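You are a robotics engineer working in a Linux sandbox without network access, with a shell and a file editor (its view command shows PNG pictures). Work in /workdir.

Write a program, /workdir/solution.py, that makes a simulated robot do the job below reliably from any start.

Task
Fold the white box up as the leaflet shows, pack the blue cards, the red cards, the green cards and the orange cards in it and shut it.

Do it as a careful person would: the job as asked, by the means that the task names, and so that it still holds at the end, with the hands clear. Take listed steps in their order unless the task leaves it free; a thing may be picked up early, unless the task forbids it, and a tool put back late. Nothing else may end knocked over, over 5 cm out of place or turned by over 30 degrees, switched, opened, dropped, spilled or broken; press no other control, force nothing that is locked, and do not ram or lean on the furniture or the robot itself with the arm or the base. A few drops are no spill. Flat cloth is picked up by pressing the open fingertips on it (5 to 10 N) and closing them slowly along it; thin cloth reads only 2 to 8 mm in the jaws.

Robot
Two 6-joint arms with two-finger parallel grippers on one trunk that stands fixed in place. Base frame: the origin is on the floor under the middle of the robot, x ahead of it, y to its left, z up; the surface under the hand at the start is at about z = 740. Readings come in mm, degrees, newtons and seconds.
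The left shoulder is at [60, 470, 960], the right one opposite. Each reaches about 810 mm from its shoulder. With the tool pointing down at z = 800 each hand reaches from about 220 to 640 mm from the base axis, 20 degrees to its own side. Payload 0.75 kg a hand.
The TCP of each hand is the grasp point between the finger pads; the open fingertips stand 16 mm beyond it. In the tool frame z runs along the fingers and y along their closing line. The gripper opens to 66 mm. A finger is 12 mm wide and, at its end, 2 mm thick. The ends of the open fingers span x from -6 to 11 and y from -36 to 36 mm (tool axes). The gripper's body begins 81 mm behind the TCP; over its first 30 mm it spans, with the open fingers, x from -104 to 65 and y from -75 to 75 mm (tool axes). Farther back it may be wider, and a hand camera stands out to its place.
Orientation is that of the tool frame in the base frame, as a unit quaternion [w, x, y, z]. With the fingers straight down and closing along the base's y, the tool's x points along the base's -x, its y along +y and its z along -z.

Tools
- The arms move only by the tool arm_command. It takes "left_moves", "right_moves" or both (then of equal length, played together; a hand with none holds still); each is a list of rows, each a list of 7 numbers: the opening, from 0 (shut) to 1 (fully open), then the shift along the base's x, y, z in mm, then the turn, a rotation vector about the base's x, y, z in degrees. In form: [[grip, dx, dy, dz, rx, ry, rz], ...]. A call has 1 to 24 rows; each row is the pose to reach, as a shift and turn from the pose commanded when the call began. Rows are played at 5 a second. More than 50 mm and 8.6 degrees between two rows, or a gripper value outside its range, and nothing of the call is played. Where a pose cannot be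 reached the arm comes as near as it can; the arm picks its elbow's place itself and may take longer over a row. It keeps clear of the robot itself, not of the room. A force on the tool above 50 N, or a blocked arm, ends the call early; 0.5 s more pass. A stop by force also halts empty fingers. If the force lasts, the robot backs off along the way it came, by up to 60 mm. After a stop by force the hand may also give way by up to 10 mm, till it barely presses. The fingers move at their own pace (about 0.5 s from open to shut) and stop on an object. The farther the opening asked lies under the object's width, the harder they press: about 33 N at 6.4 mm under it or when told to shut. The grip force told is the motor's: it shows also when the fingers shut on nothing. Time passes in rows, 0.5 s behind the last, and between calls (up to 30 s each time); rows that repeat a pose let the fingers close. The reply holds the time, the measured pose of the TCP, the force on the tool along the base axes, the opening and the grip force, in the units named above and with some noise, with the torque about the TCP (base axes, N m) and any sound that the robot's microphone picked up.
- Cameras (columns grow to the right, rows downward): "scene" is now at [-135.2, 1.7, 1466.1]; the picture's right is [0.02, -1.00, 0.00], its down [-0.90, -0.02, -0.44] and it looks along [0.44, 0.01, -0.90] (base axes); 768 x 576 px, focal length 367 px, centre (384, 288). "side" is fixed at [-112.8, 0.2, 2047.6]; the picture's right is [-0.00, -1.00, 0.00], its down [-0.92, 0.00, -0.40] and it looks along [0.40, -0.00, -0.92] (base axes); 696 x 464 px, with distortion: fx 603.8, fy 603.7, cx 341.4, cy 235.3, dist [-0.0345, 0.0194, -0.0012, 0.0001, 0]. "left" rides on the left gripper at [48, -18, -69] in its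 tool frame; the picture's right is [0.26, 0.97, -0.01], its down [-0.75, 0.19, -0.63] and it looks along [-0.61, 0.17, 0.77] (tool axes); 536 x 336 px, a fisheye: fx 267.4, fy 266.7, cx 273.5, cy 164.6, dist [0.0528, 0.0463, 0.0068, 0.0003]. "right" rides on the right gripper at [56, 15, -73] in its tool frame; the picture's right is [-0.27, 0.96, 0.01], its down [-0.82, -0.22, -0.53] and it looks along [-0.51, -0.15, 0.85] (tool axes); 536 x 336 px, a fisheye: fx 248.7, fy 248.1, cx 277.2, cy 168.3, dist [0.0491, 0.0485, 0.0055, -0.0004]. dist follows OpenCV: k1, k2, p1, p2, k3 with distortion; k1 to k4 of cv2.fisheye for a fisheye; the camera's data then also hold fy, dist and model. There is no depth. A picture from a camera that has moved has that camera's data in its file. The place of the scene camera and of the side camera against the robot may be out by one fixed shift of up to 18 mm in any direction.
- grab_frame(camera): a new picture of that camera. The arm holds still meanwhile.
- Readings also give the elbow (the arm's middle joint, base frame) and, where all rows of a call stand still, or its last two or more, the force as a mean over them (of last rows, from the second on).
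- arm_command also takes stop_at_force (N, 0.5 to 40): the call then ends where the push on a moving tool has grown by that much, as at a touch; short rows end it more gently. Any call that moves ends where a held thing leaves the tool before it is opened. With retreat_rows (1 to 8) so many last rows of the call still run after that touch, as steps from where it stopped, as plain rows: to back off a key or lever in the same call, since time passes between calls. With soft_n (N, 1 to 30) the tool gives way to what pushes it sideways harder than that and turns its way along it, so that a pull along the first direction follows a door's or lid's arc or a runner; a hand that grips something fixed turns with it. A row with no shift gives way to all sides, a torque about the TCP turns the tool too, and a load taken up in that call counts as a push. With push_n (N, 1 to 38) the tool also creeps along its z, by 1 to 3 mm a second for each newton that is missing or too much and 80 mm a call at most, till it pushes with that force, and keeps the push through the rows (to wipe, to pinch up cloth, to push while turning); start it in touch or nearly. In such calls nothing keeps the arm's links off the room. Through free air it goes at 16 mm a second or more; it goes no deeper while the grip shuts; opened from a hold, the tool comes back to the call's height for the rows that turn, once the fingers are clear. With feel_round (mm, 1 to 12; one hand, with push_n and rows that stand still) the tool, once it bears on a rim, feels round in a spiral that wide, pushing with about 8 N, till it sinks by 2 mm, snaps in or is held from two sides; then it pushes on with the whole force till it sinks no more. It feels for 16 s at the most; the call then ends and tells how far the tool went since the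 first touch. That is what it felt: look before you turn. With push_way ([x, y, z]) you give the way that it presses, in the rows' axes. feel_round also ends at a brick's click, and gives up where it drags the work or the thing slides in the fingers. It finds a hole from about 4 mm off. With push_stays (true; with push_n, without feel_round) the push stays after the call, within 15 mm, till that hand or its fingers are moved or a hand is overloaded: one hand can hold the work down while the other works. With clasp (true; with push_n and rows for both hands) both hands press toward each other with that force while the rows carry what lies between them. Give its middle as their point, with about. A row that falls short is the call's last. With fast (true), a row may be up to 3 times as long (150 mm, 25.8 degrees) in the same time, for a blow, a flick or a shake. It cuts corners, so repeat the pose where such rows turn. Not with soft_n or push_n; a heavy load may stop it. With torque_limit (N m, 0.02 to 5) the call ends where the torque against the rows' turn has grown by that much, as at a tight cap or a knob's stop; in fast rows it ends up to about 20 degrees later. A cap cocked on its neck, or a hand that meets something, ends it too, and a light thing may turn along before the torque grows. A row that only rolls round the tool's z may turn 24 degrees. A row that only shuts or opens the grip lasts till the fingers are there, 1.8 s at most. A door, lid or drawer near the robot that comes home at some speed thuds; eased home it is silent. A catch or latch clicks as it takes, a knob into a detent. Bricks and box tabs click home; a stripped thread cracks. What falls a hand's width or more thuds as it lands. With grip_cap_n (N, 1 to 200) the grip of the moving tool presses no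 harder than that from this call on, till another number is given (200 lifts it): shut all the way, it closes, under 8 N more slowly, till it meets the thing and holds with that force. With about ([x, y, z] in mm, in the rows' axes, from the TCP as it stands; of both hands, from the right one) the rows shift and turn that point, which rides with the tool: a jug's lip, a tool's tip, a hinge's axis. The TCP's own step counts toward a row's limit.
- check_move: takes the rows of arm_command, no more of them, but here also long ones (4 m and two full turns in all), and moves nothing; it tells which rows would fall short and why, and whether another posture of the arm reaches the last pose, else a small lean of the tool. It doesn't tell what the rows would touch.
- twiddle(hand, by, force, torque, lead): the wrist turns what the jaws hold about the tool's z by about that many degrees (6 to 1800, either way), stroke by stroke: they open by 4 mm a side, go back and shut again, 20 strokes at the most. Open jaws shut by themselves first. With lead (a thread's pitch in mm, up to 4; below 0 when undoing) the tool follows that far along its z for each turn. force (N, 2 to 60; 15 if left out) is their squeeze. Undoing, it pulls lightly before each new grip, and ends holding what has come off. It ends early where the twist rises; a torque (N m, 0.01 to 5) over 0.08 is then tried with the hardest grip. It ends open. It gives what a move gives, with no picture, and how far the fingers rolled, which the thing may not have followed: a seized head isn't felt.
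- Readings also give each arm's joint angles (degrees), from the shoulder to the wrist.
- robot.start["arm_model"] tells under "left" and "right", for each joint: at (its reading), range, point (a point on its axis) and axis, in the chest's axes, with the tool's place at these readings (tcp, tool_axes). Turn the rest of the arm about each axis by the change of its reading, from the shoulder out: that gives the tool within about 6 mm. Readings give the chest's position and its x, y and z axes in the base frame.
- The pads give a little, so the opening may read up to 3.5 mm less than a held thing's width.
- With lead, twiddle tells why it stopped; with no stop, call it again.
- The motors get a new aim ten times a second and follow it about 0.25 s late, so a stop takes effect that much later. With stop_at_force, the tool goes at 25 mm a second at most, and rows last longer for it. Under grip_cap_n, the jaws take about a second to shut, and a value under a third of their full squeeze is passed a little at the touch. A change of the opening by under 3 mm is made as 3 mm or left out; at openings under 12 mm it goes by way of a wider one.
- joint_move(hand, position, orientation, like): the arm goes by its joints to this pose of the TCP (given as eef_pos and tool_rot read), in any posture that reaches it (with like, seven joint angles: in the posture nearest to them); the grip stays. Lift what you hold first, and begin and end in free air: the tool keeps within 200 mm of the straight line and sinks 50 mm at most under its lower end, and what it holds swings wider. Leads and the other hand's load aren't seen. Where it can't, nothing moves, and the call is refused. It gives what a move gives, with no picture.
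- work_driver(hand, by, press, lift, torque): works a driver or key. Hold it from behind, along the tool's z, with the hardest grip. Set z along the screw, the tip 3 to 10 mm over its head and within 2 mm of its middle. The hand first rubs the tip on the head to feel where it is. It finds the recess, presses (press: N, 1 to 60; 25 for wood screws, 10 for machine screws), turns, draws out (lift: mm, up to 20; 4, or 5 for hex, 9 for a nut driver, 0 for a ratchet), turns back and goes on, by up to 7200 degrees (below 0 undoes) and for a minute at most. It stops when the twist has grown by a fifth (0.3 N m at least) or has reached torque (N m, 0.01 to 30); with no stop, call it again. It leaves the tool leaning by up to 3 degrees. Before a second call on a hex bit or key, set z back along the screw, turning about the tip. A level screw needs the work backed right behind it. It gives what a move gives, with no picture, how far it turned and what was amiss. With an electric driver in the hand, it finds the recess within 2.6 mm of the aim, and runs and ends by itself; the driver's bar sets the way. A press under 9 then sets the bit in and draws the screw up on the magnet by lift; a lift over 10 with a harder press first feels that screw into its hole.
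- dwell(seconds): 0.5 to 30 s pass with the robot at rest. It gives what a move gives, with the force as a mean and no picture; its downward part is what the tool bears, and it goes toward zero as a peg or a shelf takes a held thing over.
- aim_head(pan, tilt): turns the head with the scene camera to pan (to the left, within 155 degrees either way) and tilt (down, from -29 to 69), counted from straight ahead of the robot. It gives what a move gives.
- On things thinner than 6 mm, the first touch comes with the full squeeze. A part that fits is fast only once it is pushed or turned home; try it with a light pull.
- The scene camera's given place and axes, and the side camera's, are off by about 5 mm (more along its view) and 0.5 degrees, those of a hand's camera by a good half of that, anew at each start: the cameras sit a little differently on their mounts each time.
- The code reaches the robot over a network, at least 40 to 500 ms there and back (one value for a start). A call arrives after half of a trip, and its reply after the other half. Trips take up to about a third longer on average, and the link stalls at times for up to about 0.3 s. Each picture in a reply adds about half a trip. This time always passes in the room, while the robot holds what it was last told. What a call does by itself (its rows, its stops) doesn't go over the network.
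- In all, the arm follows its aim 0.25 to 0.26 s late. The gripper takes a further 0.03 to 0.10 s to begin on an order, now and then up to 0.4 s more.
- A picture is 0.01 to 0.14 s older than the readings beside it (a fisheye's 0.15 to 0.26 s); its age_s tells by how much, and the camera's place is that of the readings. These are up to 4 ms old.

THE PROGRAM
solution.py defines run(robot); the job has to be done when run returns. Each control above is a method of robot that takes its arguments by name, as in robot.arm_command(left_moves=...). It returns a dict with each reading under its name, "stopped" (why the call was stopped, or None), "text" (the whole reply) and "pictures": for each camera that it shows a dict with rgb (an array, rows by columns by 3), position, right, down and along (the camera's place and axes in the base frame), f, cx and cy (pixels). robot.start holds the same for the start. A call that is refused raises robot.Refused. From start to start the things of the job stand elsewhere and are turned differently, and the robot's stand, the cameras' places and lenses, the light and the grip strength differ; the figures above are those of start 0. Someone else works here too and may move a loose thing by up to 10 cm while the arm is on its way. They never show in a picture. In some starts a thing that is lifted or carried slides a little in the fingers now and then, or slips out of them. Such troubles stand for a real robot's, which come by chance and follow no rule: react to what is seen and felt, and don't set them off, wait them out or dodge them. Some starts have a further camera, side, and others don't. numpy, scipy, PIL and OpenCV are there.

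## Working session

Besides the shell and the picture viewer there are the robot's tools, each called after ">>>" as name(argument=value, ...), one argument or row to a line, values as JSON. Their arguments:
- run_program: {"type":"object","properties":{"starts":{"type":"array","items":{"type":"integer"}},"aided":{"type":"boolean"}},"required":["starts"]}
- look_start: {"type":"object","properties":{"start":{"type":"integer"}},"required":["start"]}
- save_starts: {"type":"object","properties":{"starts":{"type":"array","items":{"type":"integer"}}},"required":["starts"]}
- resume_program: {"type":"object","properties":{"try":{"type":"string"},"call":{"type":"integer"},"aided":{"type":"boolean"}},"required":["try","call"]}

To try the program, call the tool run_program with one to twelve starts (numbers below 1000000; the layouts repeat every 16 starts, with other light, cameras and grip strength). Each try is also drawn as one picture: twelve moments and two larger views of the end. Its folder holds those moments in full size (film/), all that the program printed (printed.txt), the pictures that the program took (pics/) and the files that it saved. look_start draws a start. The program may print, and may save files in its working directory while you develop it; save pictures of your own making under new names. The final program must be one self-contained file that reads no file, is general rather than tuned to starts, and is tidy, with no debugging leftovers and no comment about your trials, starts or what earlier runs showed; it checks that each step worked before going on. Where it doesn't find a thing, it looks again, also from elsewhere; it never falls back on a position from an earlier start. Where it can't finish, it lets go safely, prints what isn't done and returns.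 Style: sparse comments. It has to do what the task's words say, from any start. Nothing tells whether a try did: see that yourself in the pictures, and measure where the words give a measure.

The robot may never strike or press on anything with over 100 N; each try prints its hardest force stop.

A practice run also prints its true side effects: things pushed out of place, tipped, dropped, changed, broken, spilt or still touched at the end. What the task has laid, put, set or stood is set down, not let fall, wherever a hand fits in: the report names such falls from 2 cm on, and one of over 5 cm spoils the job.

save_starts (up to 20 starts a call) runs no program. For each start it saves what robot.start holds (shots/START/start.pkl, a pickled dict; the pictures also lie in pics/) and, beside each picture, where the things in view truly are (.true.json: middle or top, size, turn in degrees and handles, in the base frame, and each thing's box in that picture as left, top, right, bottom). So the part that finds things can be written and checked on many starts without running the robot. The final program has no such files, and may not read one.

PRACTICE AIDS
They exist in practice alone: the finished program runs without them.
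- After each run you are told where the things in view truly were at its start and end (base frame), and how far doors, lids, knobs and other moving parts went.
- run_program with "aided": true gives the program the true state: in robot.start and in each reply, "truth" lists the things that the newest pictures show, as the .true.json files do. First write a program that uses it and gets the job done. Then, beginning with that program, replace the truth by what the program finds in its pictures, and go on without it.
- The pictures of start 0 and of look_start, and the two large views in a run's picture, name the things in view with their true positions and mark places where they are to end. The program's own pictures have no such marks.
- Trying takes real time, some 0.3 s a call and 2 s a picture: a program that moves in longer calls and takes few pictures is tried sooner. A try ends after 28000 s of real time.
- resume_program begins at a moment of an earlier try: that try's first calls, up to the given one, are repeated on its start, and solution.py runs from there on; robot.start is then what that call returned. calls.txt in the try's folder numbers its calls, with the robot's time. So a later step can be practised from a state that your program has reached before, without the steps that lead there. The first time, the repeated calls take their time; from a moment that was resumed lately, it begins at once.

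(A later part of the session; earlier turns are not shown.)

```bash
cd /workdir && ls && wc -l src/*.py dev/*.py && cat src/a_core.py
```

```text
build
dev
dry
lg
m
mkexp
mont.py
pics
runs
shots
solution.py
src
start0
   200 src/a_core.py
   326 src/b_vision.py
    70 src/c_rig.py
    83 src/d_job.py
    31 dev/cam.py
    26 dev/e1.py
    20 dev/e10.py
    20 dev/e11.py
    22 dev/e12.py
    19 dev/e13.py
    14 dev/e14.py
    11 dev/e15.py
    11 dev/e16.py
    14 dev/e17.py
    27 dev/e2.py
    32 dev/e3.py
    26 dev/e4.py
    22 dev/e5.py
    16 dev/e6.py
    14 dev/e7.py
    11 dev/e8.py
    24 dev/e9.py
    32 dev/err.py
    28 dev/err2.py
    62 dev/exp_base.py
    31 dev/fing.py
    30 dev/fitsag.py
    79 dev/flat.py
    94 dev/hook.py
    24 dev/kin.py
   773 dev/lib.py
    88 dev/prim.py
     4 dev/t1.py
    39 dev/t2.py
    12 dev/t3.py
  2335 total
"""Fold the white mailer box, pack the four card packs in it and shut it.

Lengths are in mm, angles in degrees, forces in N.  The box frame has u away
from the robot, v toward the lid and z up from the table; it is mirrored where
the lid lies to the right, so that one set of moves serves both ways round.
"""
import cv2
import numpy as np
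from scipy.optimize import least_squares
from scipy.spatial.transform import Rotation

HANDS = ('left', 'right')
UP = np.array([0.0, 0.0, 1.0])
TABLE_Z = 740.0
OPEN = 66.0
TIP = np.array([3.2, 0.0, 16.0])
inv = np.linalg.inv
norm = np.linalg.norm


class Trouble(Exception):
    """A step that could not be done."""


# ---------------------------------------------------------------- geometry

def sin(a):
    return np.sin(np.radians(a))


def cos(a):
    return np.cos(np.radians(a))


def heading(v):
    return np.degrees(np.arctan2(v[1], v[0]))


def wrap(a, period=360):
    return (a + period / 2) % period - period / 2


def unit(v):
    v = np.asarray(v, float)
    return v / (norm(v, axis=-1, keepdims=True) + 1e-12)


def rot(vector):
    return Rotation.from_rotvec(vector, degrees=True).as_matrix()


def turn_of(matrix):
    return Rotation.from_matrix(matrix).as_rotvec(degrees=True)


def frame(position=(0, 0, 0), axes=np.eye(3)):
    out = np.eye(4)
    out[:3, :3] = axes
    out[:3, 3] = position
    return out


def squared_up(columns):
    u, _, v = np.linalg.svd(np.array(columns, float).T)
    return u @ v


def apply(pose, points):
    return np.asarray(points, float) @ pose[:3, :3].T + pose[:3, 3]


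def nudge(twist, pivot):
    axes = rot(twist[3:])
    return frame(twist[:3] + pivot - axes @ pivot, axes)


def difference(a, b):
    return np.r_[a[:3, 3] - b[:3, 3], turn_of(a[:3, :3] @ b[:3, :3].T)]


def attitude(lean_u, lean_v, spin):
    """Tool axes for a hand leaning that way; at spin 0 its camera is on the -u side."""
    z = -unit([sin(lean_u) / cos(lean_u), sin(lean_v) / cos(lean_v), 1])
    y = unit(np.cross(z, [-cos(spin), -sin(spin), 0]))
    return np.array([np.cross(y, z), y, z]).T


def read_pose(reply, hand):
    w, x, y, z = reply[hand + '_tool_rot']
    return frame(reply[hand + '_eef_pos'], Rotation.from_quat([x, y, z, w]).as_matrix())


class Aim:
    """A tool pose with an opening and the force that the tool is to exert there."""

    def __init__(self, pose, gap, force=(0, 0, 0)):
        self.pose, self.gap, self.force = pose, gap, np.array(force, float)

    @classmethod
    def at(cls, where, point, stance, gap, finger=0, force=(0, 0, 0)):
        """Puts a fingertip (finger: its side on the tool's y) on a point of a frame."""
        axes = attitude(*stance)
        tip = TIP + [0, finger * gap / 2, 0]
        local = frame(point - axes @ tip + UP * 5 * abs(axes[2, 0]), axes)
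        mirror = np.diag([1, np.sign(np.linalg.det(where)), 1, 1])
        return cls(where @ local @ mirror, gap, where[:3, :3] @ force)

    def moved(self, shift=(0, 0, 0), gap=None, force=(0, 0, 0)):
        return Aim(frame(shift) @ self.pose, self.gap if gap is None else gap, force)

    def toward(self, other, t):
        step = difference(other.pose, self.pose) * t
        return Aim(nudge(step, self.pose[:3, 3]) @ self.pose,
                   self.gap + (other.gap - self.gap) * t,
                   self.force + (other.force - self.force) * t)


# -------------------------------------------------------------------- arms

class Arm:
    """Kinematics of one arm, with its sag, friction and softness."""

    JOINTS = [0, 1, 3, 4, 5, 6]
    FRICTION = np.array([0.25, 0.75, 0.43, 0.17, 0.17, 0.33])
    SOFTNESS = np.degrees(1e-3) / np.array([95.0, 265.0, 220.0, 60.0, 75.0, 20.0])

    def __init__(self, start, hand):
        model = start['arm_model'][hand]
        chest = np.array(start['chest position'])
        self.hand = hand
        self.side = 1 if hand == 'left' else -1
        self.home = np.array(model['at'])[self.JOINTS]
        self.points = np.array(model['point'])[self.JOINTS] + chest
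        self.axes = unit(np.array(model['axis'])[self.JOINTS])
        self.limits = np.array(model['range'])[self.JOINTS]
        self.tool = frame(model['tcp'] + chest, squared_up(model['tool_axes']))
        self.offset = np.zeros(6)
        self.mount = np.eye(4)
        self.trim = np.zeros(6)
        self.sense = np.zeros(6)
        self.read(start)
        self.q = self.measured
        self.aim = Aim(self.forward(self.q), self.gap)
        self.command = self.forward(self.q - 0.72 * self.sag(*self.chain(self.q)[:2]))

    def chain(self, q):
        """Tool pose, Jacobian and the joints' places."""
        turns = rot(self.axes * (q - self.home)[:, None])
        axes, points = np.empty((6, 3)), np.empty((6, 3))
        turned, shift = np.eye(3), np.zeros(3)
        for j in range(6):
            axes[j], points[j] = turned @ self.axes[j], turned @ self.points[j] + shift
            turned = turned @ turns[j]
            shift = points[j] - turned @ self.points[j]
        pose = frame(shift, turned) @ self.tool
        return pose, np.vstack([np.cross(axes, pose[:3, 3] - points).T, axes.T]), points

    def forward(self, q):
        return self.chain(q)[0]

    def inverse(self, pose, q):
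        for _ in range(40):
            now, jacobian, _ = self.chain(q)
            error = difference(pose, now)
            if abs(error).max() < 0.01:
                return q
            error[3:] = np.radians(error[3:])
            step = np.degrees(np.linalg.solve(jacobian, error))
            q = q + step * min(1, 20 / abs(step).max())
        return None

    @staticmethod
    def sag(pose, jacobian):
        hand = -np.cross(jacobian[3:].T, pose[:3, 2])[:, 2]
        wrist = (-jacobian[2] - 200 * hand) / 300
        return np.array([0, 0.9 * wrist[1] - 0.3 * wrist[2] + 0.25 * hand[1],
                         0.7 * wrist[2], 0.55 * hand[3], 0.5 * hand[4], 0])

    def read(self, reply):
        self.reading = read_pose(reply, self.hand)
        angles = np.array(reply[self.hand + '_joint angles'])[self.JOINTS]
        finer = self.inverse(self.reading, angles)
        self.measured = angles if finer is None else finer
        self.gap = reply[self.hand + '_finger_gap']

    @property
    def pose(self):
        return self.forward(self.measured + self.offset)

    def order(self, aim):
        """The pose to command next so that the tool truly follows the aim."""
        q = self.inverse(aim.pose, self.q)
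        if q is None:
            raise Trouble(f'a place is out of the {self.hand} arm\'s reach')
        self.sense = np.clip(self.sense + (q - self.q) / 0.2, -1, 1)
        self.q, self.aim = q, aim
        pose, jacobian, _ = self.chain(q)
        load = np.r_[aim.force, np.cross(pose[:3, :3] @ TIP, aim.force)]
        return self.forward(q - self.offset - self.sag(pose, jacobian) + self.trim
                            + self.FRICTION * self.sense + self.SOFTNESS * (load @ jacobian))
```

```bash
cd /workdir && cat src/b_vision.py src/c_rig.py src/d_job.py
```

```text
# ----------------------------------------------------------------- the box

def blank_panels():
    """name: (parent, point on the crease, outward direction, outline of the flat panel)"""
    def both(half):
        return half + [(-u, v) for u, v in half[::-1]]

    panels = {
        'floor': (None, (0, 0), (0, 0), both([(106.5, -81.5), (106.5, 81.5)])),
        'front': ('floor', (0, -81.5), (0, -1), both([(108, -130.8), (108, -81.5)])),
        'top': ('front', (0, -130.8), (0, -1), both([(103.5, -137.5), (103.5, -130.8)])),
        'inner': ('top', (0, -137.5), (0, -1), both([
            (41.3, -183), (44, -186.1), (74.5, -186.1), (77.3, -183), (101.5, -183),
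            (103.5, -137.5)])),
        'back': ('floor', (0, 81.5), (0, 1), both([(106.8, 81.5), (106.8, 130.6)])),
        'lid': ('back', (0, 130.6), (0, 1), both([(102, 130.6), (102, 283.5)])),
        'flap': ('lid', (0, 283.5), (0, 1), both([(97.6, 283.5), (85.1, 324.5)])),
    }
    pairs = {
        'side': ('floor', (106.5, 0), (1, 0),
                 [(106.5, -78.3), (155.7, -78.3), (155.7, 78.3), (106.5, 78.3)]),
        'front ear': ('side', (132, -78.3), (0, -1),
                      [(110, -78.3), (110, -137), (143.5, -137), (153.6, -117), (153.6, -78.3)]),
        'back ear': ('side', (132, 78.3), (0, 1),
                     [(153.8, 78.3), (153.8, 113), (143.8, 133), (110, 133), (110, 78.3)]),
        'wing': ('lid', (102, 207), (1, 0),
                 [(102, 134.4), (111.4, 137), (119.6, 142.2), (127.9, 151.2), (136.1, 164),
                  (143.9, 179.7), (143.9, 260.5), (102, 277.5)]),
    }
    for end, s in ENDS.items():
        for name, (parent, point, outward, outline) in pairs.items():
            panels[f'{end} {name}'] = (
                f'{end} side' if parent == 'side' else parent, (s * point[0], point[1]),
                (s * outward[0], outward[1]), [(s * u, v) for u, v in outline][::s])
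    return panels


ENDS = {'far': 1, 'near': -1}
BOARD = 3.0
PANELS = blank_panels()
NAMES = list(PANELS)
SLOTS = [[(u, -72.2), (u + 37, -72.2), (u + 37, -77), (u, -77)] for u in (-77, 40)]
MAP_ORIGIN = np.array([-170.0, -200.0])


def panel_maps():
    maps = np.zeros((len(NAMES), 1080, 680), np.uint8)
    for image, name in zip(maps, NAMES):
        cv2.fillPoly(image, [np.int32(np.round((PANELS[name][3] - MAP_ORIGIN) * 2))], 1)
    return maps


def edge_samples(spacing=4.0):
    rows = []
    outlines = [(k, PANELS[name][3], 0) for k, name in enumerate(NAMES)]
    for k, outline, slot in outlines + [(0, outline, 1) for outline in SLOTS]:
        corners = np.array(outline, float)
        for a, b in zip(corners, np.roll(corners, -1, 0)):
            length = norm(b - a)
            if length > 4.5:
                count, along = max(1, int((length - 3) / spacing)), unit(b - a)
                for s in (np.arange(count) - (count - 1) / 2) * spacing:
                    rows.append((k, slot, *((a + b) / 2 + s * along), 0, along[1], -along[0], 0))
    rows = np.array(rows)
    return rows[:, 0].astype(int), rows[:, 1] > 0, rows[:, 2:5], rows[:, 5:]


def carries(hinge, name):
    return name is not None and (name == hinge or carries(hinge, PANELS[name][0]))


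PANEL_MAPS = panel_maps()
EDGE_PANEL, EDGE_OF_SLOT, EDGE_POINT, EDGE_NORMAL = edge_samples()
CARRIED = {hinge: np.array([carries(hinge, name) for name in NAMES]) for hinge in NAMES}


def crease(name):
    """A point on a panel's crease, its outward direction and its axis, on the flat blank."""
    _, point, outward, _ = PANELS[name]
    outward = np.array([*outward, 0.0])
    return np.array([*point, BOARD / 2]), outward, np.cross(outward, UP)


class Box:
    def __init__(self, pose, angles=None):
        self.pose = pose
        self.angles = dict(angles or dict.fromkeys(NAMES[1:], 0.0))

    def bent(self, angles):
        return Box(self.pose, {**self.angles, **angles})

    def frames(self):
        """For each panel, the map from the flat blank to the room."""
        out = {'floor': self.pose}
        for name in NAMES[1:]:
            point, _, axis = crease(name)
            fold = nudge(np.r_[0, 0, 0, axis * self.angles[name]], point)
            out[name] = out[PANELS[name][0]] @ fold
        return out


# ------------------------------------------------------------------ seeing

class View:
    """A picture with its camera's pose, and how far that pose may be out."""

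    def __init__(self, picture):
        self.data = picture
        self.pose = frame(picture['position'],
                          squared_up([picture[k] for k in ('right', 'down', 'along')]))
        self.pivot = self.pose[:3, 3]
        self.doubt = (0.3, 0.02)
        self.rgb = rgb = np.asarray(picture['rgb'], np.float32)
        paleness = np.log((2 * rgb[..., 2] + 10) / (rgb[..., 0] + rgb[..., 1] + 10))
        self.layers = np.dstack([rgb[..., 2], paleness, rgb.max(2)])
        self.white = np.percentile(rgb[..., 2], 97)

    def pixels(self, points):
        d = self.data
        x, y, z = np.moveaxis((points - self.pose[:3, 3]) @ self.pose[:3, :3], -1, 0)
        k = d.get('dist')
        if d.get('model') == 'fisheye':
            r = np.hypot(x, y) + 1e-9
            t = np.arctan2(r, z)
            scale = t * np.polyval([*k[::-1], 1], t * t) / r
            a, b = x * scale, y * scale
        else:
            a, b = x / np.maximum(z, 1), y / np.maximum(z, 1)
            if k is not None:
                r = a * a + b * b
                scale = np.polyval([k[4], k[1], k[0], 1], r)
                a, b = (a * scale + 2 * k[2] * a * b + k[3] * (r + 2 * a * a),
                        b * scale + 2 * k[3] * a * b + k[2] * (r + 2 * b * b))
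        return np.stack([d['cx'] + d['f'] * a, d['cy'] + (d.get('fy') or d['f']) * b], -1)

    def shows(self, pixels, margin=5):
        size = np.array(self.rgb.shape[1::-1])
        return ((pixels > margin) & (pixels < size - 1 - margin)).all(-1)

    def across(self, points, along, outward):
        """Pixels of points on edges, and the edges' outward normals in the picture."""
        p = self.pixels(points)
        n = unit((self.pixels(points + along) - p)[:, ::-1] * [1, -1])
        return p, n * np.sign((n * (self.pixels(points + outward) - p)).sum(1))[:, None]


def sample(image, pixels):
    pixels = np.float32(pixels)
    return cv2.remap(image, pixels[..., 0], pixels[..., 1], cv2.INTER_LINEAR)


def first_hit(frames, eye, points, skip):
    """How far along the rays from the eye to the points (1 there) a panel is met."""
    nearest = np.full(len(points), np.inf)
    for k, pose in enumerate(frames):
        back = inv(pose)
        a = apply(back, eye)
        ray = apply(back, points) - a
        for level in (0, BOARD):
            t = (level - a[2]) / (ray[:, 2] + 1e-9)
            cell = np.clip((a[:2] + t[:, None] * ray[:, :2] - MAP_ORIGIN) * 2 + 0.5,
                           0, [679, 1079]).astype(int)
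            hit = (PANEL_MAPS[k, cell[:, 1], cell[:, 0]] > 0) & (t > 0) & (skip != k)
            nearest[hit] = np.minimum(nearest[hit], t[hit])
    return nearest


def outline_in(view, box):
    """Edge points of the box that stand against its surroundings in a view."""
    frames = np.array([*box.frames().values()])
    eye = view.pose[:3, 3]
    height = np.array([apply(inv(pose), eye)[2] for pose in frames])[EDGE_PANEL]
    axes, origin = frames[EDGE_PANEL, :3, :3], frames[EDGE_PANEL, :3, 3]
    flat = EDGE_POINT + np.outer(height > BOARD / 2, UP * BOARD)
    points = np.einsum('nij,nj->ni', axes, flat) + origin
    outward = np.einsum('nij,nj->ni', axes, EDGE_NORMAL)
    along = np.cross(outward, axes[:, :, 2])
    distance = norm(points - eye, axis=1)
    beside = unit(np.cross(along, points - eye))
    facing = (beside * outward).sum(1)
    beside *= (np.sign(facing) * distance * 3.5 / view.data['f'])[:, None]
    keep = view.shows(view.pixels(points)) & (abs(facing) > 0.12)
    keep &= first_hit(frames, eye, points, EDGE_PANEL) > 1 - 1 / distance
    keep &= EDGE_OF_SLOT | np.isinf(first_hit(frames, eye, points + beside, EDGE_PANEL))
    return (EDGE_PANEL[keep], points[keep],
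            *view.across(points[keep], along[keep], outward[keep]))


def edge_strength(view, pixels, normals, reach):
    """Along each normal: how strongly white board gives way to something else."""
    steps = np.arange(-reach - 3, reach + 3.1, 0.5)
    profile = sample(view.layers, pixels[:, None] + normals[:, None] * steps[:, None])
    blue, pale, bright = np.moveaxis(profile, -1, 0)
    slope = (blue[:, 4:-8] - blue[:, 8:-4]) / view.white
    board = (blue[:, :-12] > 0.4 * view.white) & (pale[:, :-12] - pale[:, 12:] > 0.08)
    lit = bright[:, 12:] > 0.25 * view.white
    return steps[6:-6], slope, slope * (board & lit)


def find_edges(view, pixels, normals, reach):
    steps, slope, strength = edge_strength(view, pixels, normals, reach)
    rows = np.arange(len(pixels))
    best = np.clip((strength * (1 - 0.3 * abs(steps) / reach)).argmax(1), 1, len(steps) - 2)
    a, b, c = (slope[rows, best + k] for k in (-1, 0, 1))
    found = (strength[rows, best] > 0.04) & (b >= a) & (b >= c)
    return found, steps[best] + 0.25 * (a - c) / (a - 2 * b + c - 1e-9)


class Fit:
    """Moves a box, some of its creases and the cameras till its outline lies on the edges seen."""

    def __init__(self, views, box, doubt, hinges=None, reaches=(12, 8, 5, 3)):
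        self.views, self.box, self.hinges = views, box, list(hinges or {})
        doubts = [*doubt, *(hinges or {}).values()]
        self.size = len(doubts)
        for view in views:
            doubts += list(np.repeat(view.doubt, 3))
        self.prior = np.array(doubts, float) ** -2
        self.total = np.zeros(len(doubts))
        for reach in reaches:
            matches = [self.match(view, reach) for view in views]
            for k in range(6):
                self.improve(matches, max(0.6, reach / 3 * 0.65 ** k))
        good = [m[0][abs(self.misfit(v, m)) < 1.2] for v, m in zip(views, matches)]
        self.counts = [len(g) for g in good]
        self.support = dict(zip(NAMES, np.bincount(np.concatenate(good), minlength=len(NAMES))))
        self.spread = np.sqrt(np.diag(inv(self.information)))

    def match(self, view, reach):
        panel, points, pixels, normals = outline_in(view, self.box)
        if len(panel) == 0:
            return panel, points, pixels, normals
        found, shift = find_edges(view, pixels, normals, reach)
        back = inv(np.array([*self.box.frames().values()]))[panel]
        flat = np.einsum('nij,nj->ni', back[:, :3, :3], points) + back[:, :3, 3]
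        return panel[found], flat[found], (pixels + normals * shift[:, None])[found], normals[found]

    def placed(self, panel, flat):
        poses = np.array([*self.box.frames().values()])[panel]
        return np.einsum('nij,nj->ni', poses[:, :3, :3], flat) + poses[:, :3, 3]

    def misfit(self, view, match):
        panel, flat, seen, normals = match
        return ((seen - view.pixels(self.placed(panel, flat))) * normals).sum(1)

    def improve(self, matches, scale):
        frames = self.box.frames()
        centre = self.box.pose[:3, 3]
        mirror = np.sign(np.linalg.det(self.box.pose))
        self.information, pull = np.diag(self.prior), -self.prior * self.total
        for k, (view, (panel, flat, seen, normals)) in enumerate(zip(self.views, matches)):
            points = self.placed(panel, flat)
            pixels = view.pixels(points)
            error = ((seen - pixels) * normals).sum(1)
            slope = np.stack([((view.pixels(points + d * 0.01) - pixels) * normals).sum(1) * 100
                              for d in np.eye(3)], 1)
            rows = np.zeros((len(points), len(self.total)))
            rows[:, :6] = np.c_[slope, np.radians(np.cross(points - centre, slope))]
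            for j, name in enumerate(self.hinges):
                point, _, axis = crease(name)
                moment = np.cross(points - apply(frames[name], point), slope)
                rows[:, 6 + j] = (np.radians(moment @ (frames[name][:3, :3] @ axis))
                                  * mirror * CARRIED[name][panel])
            own = self.size + 6 * k
            rows[:, own:own + 6] = -np.c_[slope, np.radians(np.cross(points - view.pivot, slope))]
            weight = scale ** 2 / (scale ** 2 + error ** 2 / 2) ** 2
            self.information += (rows.T * weight) @ rows
            pull += (rows.T * weight) @ error
        step = np.linalg.solve(self.information, pull)
        self.total += step
        self.box = Box(nudge(step[:6], centre) @ self.box.pose, self.box.angles).bent(
            {name: self.box.angles[name] + step[6 + j] for j, name in enumerate(self.hinges)})
        for view, twist in zip(self.views, step[self.size:].reshape(-1, 6)):
            view.pose = nudge(twist, view.pivot) @ view.pose


def table_grid(height, cell):
    x, y = np.mgrid[120:920:cell, -680:680:cell]
    return np.dstack([x, y, np.full(x.shape, height)])


def find_blank(view):
    """The flat blank anywhere on the table, or None."""
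    cell, half = 4, 90
    grid = table_grid(TABLE_Z, cell)
    top = sample(view.layers[..., 0], view.pixels(grid))
    top = cv2.copyMakeBorder(top, half, half, half, half, cv2.BORDER_REPLICATE)
    guesses = []
    for mirror in (1, -1):
        scores = []
        for yaw in range(-90, 90, 3):
            axes = rot(UP * yaw) @ np.diag([1, mirror, 1])
            shape = np.zeros((2 * half + 1,) * 2, np.float32)
            for *_, outline in PANELS.values():
                corners = np.array(outline) @ axes[:2, :2].T / cell + half
                cv2.fillPoly(shape, [np.int32(np.round(corners[:, ::-1]))], 1)
            score = cv2.matchTemplate(top, shape - cv2.blur(shape, (9, 9)), cv2.TM_CCORR)
            at = np.unravel_index(score.argmax(), score.shape)
            scores.append((score[at], frame(grid[at], axes)))
        guess = max(scores, key=lambda s: s[0])[1]
        guesses.append(Fit([view], Box(guess), (20, 20, 15, 0.5, 0.5, 5), reaches=(8, 5, 3, 3)))
    best = max(guesses, key=lambda fit: fit.counts[0])
    return best.box if best.counts[0] > 170 else None


def finger_shift(view, tool):
    """The shift of a hand camera that lays the open fingers on their picture."""
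    depth, width = np.linspace(2, 50, 13), np.linspace(-0.3, 6.7, 6)
    edge = np.c_[-1.8 - 0.21 * depth, 0 * depth, TIP[2] - depth]
    end = np.c_[width, 0 * width, 0 * width + TIP[2]]
    points = np.vstack([np.vstack([edge, end]) + [0, s * OPEN / 2, 0] for s in (1, -1)])
    along = np.array(([(0.21, 0, 1)] * len(edge) + [(1, 0, 0)] * len(end)) * 2)
    outward = np.array(([(-1, 0, 0)] * len(edge) + [(0, 0, 1)] * len(end)) * 2)
    _, normals = view.across(apply(tool, points), along @ tool[:3, :3].T, outward @ tool[:3, :3].T)
    bright = np.minimum(view.layers[..., 2], np.float32(np.percentile(view.layers[..., 2], 70)))
    shift = np.zeros(3)
    for step, count, reach in ((1, 10, 2), (0.4, 4, 1.2), (0.12, 4, 1)):
        span = slice(-count, count + 1)
        shifts = shift + np.mgrid[span, span, span].reshape(3, -1).T * step
        pixels = view.pixels(apply(tool, points - shifts[:, None]))
        image = cv2.GaussianBlur(bright, (0, 0), 0.6 * reach)
        outer, inner = (sample(image, pixels + s * reach * normals) for s in (1, -1))
        shift = shifts[((outer - inner) / np.sqrt(outer + inner + 20)).mean(1).argmax()]
    return shift


# --------------------------------------------------------------- the robot

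class Rig:
    """Moves both arms and takes pictures, in one calibrated frame."""

    def __init__(self, robot):
        self.robot = robot
        self.arms = {hand: Arm(robot.start, hand) for hand in HANDS}
        self.fixed = {name: np.eye(4) for name in ('scene', 'side')
                      if name in robot.start['pictures']}
        self.heard = ''

    def take(self, reply):
        self.heard += reply['text']
        for arm in self.arms.values():
            arm.read(reply)
        return reply

    def move(self, paths, step=25.0, rest=0, **options):
        """Plays aims for one or both arms; False if the robot broke off."""
        rows = {}
        for arm, aims in paths.items():
            rows[arm], last = [], arm.aim
            for aim in aims:
                change = difference(aim.pose, last.pose)
                count = 1 + int(max(norm(change[:3]) / step, norm(change[3:]) / 6.5,
                                    norm(aim.force - last.force) / 8))
                rows[arm] += [last.toward(aim, (k + 1) / count) for k in range(count)]
                last = aim
        length = max(map(len, rows.values())) + rest
        for begin in range(0, length, 24):
            moves = {}
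            for arm, aims in rows.items():
                part = [aims[min(k, len(aims) - 1)] for k in range(begin, min(begin + 24, length))]
                poses = [arm.order(aim) for aim in part]
                moves[arm.hand + '_moves'] = [
                    [float(np.clip(aim.gap / OPEN, 0, 1)), *difference(pose, arm.command).tolist()]
                    for aim, pose in zip(part, poses)]
                arm.command = poses[-1]
            if self.take(self.robot.arm_command(**moves, **options))['stopped']:
                for arm in rows:
                    arm.command = arm.reading
                return False
        return True

    def settle(self, arm, tolerance=1.0):
        """In free air, trims the command till the tool is on its aim."""
        for _ in range(3):
            if norm(difference(arm.pose, arm.aim.pose)[:3]) < tolerance:
                return
            error = arm.q - arm.measured - arm.offset
            sense = np.clip(arm.sense + error / 0.15, -1, 1)
            arm.trim = np.clip(arm.trim + 0.7 * error, -1.5, 1.5)
            arm.sense = sense
            self.move({arm: [arm.aim]})

    def picture(self, camera):
        return View(self.robot.grab_frame(camera=camera)['pictures'][camera])

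    def view(self, camera):
        view = self.picture(camera)
        if camera in self.fixed:
            view.pose = self.fixed[camera] @ view.pose
        else:
            arm = self.arms[camera]
            view.pose = arm.pose @ arm.mount @ inv(arm.reading) @ view.pose
            view.pivot, view.doubt = arm.pose[:3, 3], (1.5, 0.4)
        return view


# ----------------------------------------------------------------- the job

class Job:
    def __init__(self, robot):
        self.rig = Rig(robot)
        self.box = None

    def aim(self, *args, **options):
        return Aim.at(self.box.pose, *args, **options)

    def parked(self, arm):
        return Aim.at(np.eye(4), (250, 400 * arm.side, 960), (0, 0, 0), OPEN)

    def survey(self):
        rig = self.rig
        rig.move({arm: [self.parked(arm)] for arm in rig.arms.values()}, step=35)
        rig.take(rig.robot.aim_head(pan=0, tilt=52))
        self.box = find_blank(rig.view('scene'))
        if self.box is None:
            raise Trouble('the flat box was not found')
        order = HANDS if np.linalg.det(self.box.pose) > 0 else HANDS[::-1]
        self.lid_arm, self.front_arm = (rig.arms[hand] for hand in order)

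    def calibrate(self):
        """Uses the flat blank as a target to bring both arms and all cameras into one frame."""
        rig, sights = self.rig, []
        for name in rig.fixed:
            view = rig.picture(name)
            told = view.pose
            view.pivot, view.doubt = self.box.pose[:3, 3], (20, 0.6)
            if Fit([view], self.box, [1e-3] * 6, reaches=(20, 12, 6, 3, 3)).counts[0] > 120:
                sights.append((name, None, told, inv(self.box.pose) @ view.pose))
        for arm, s, v in ((self.front_arm, -1, -70), (self.lid_arm, 1, 170)):
            stops = [((-30, v, 110), (-15, 15 * s, 0)), ((60, v, 70), (-15, 30 * s, 45 * s)),
                     ((50, v + 30 * s, 60), (-5, 35 * s, 90 * s)), ((-90, v, 70), (-10, 20 * s, 90 * s)),
                     ((-70, v + 50 * s, 60), (0, 5 * s, 0)), ((-20, v - 30 * s, 90), (-25, 20 * s, -45 * s)),
                     ((-30, v + 30 * s, 80), (-10, 10 * s, -90 * s))]
            error = np.eye(4)
            for k, (point, stance) in enumerate(stops):
                rig.move({arm: [self.aim(point, stance, OPEN)]}, step=35, rest=2)
                view = rig.picture(arm.hand)
                if k == 0:
                    arm.mount = frame(finger_shift(view, arm.reading))
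                camera = arm.mount @ inv(arm.reading) @ view.pose
                view.pose = arm.pose @ camera
                view.pivot, view.doubt = arm.pose[:3, 3], (12, 3)
                view.pose = error @ view.pose
                fit = Fit([view], self.box, [1e-3] * 6, reaches=(40, 30, 16, 8, 5, 3))
                DBG('cal', arm.hand, fit.counts, fit.spread[6:], fit.total[6:])
                if fit.counts[0] > 60 and fit.spread[6:9].max() < 1:
                    seen = view.pose @ inv(camera)
                    error = frame(difference(seen, arm.pose)[:3])
                    sights.append((arm.hand, arm.measured, None, inv(self.box.pose) @ seen))
            rig.move({arm: [self.parked(arm)]}, step=35)
        self.adjust(sights)

    def adjust(self, sights):
        rig, centre = self.rig, self.box.pose[:3, 3]
        prior = np.array([20, 20, 20, 0.3, 0.3, 2] + [0.6, 0.8, 0.8, 2, 2, 2, 0.35, 0.35, 0.35] * 2)
        level = np.r_[0, 0, 0, np.degrees(np.cross(self.box.pose[:3, 2], UP)), np.zeros(18)]

        def misfits(x):
            pose, rows = nudge(x[:6], centre) @ self.box.pose, []
            for name, q, _, seen in sights:
                if name in HANDS:
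                    own = x[6:].reshape(2, 9)[HANDS.index(name)]
                    tool = rig.arms[name].forward(q + own[:6]) @ frame(axes=rot(own[6:]))
                    rows.append(difference(pose @ seen, tool) / [1.3, 1.3, 1.3, 0.3, 0.3, 0.3])
            return np.r_[np.ravel(rows), (x - level) / prior]

        x = least_squares(misfits, level, loss='soft_l1', f_scale=2, x_scale=prior).x
        DBG('adjust', x, misfits(x)[:-24].reshape(-1, 6).std(0))
        pose = nudge(x[:6], centre) @ self.box.pose
        for hand, own in zip(HANDS, x[6:].reshape(2, 9)):
            arm = rig.arms[hand]
            arm.offset, arm.mount = own[:6], frame(axes=rot(own[6:])) @ arm.mount
            arm.q = arm.q + arm.offset
            arm.aim = Aim(arm.forward(arm.q), arm.aim.gap)
        rig.fixed = {name: pose @ seen @ inv(told) for name, _, told, seen in sights
                     if name not in HANDS}
        self.box = Box(pose)
```

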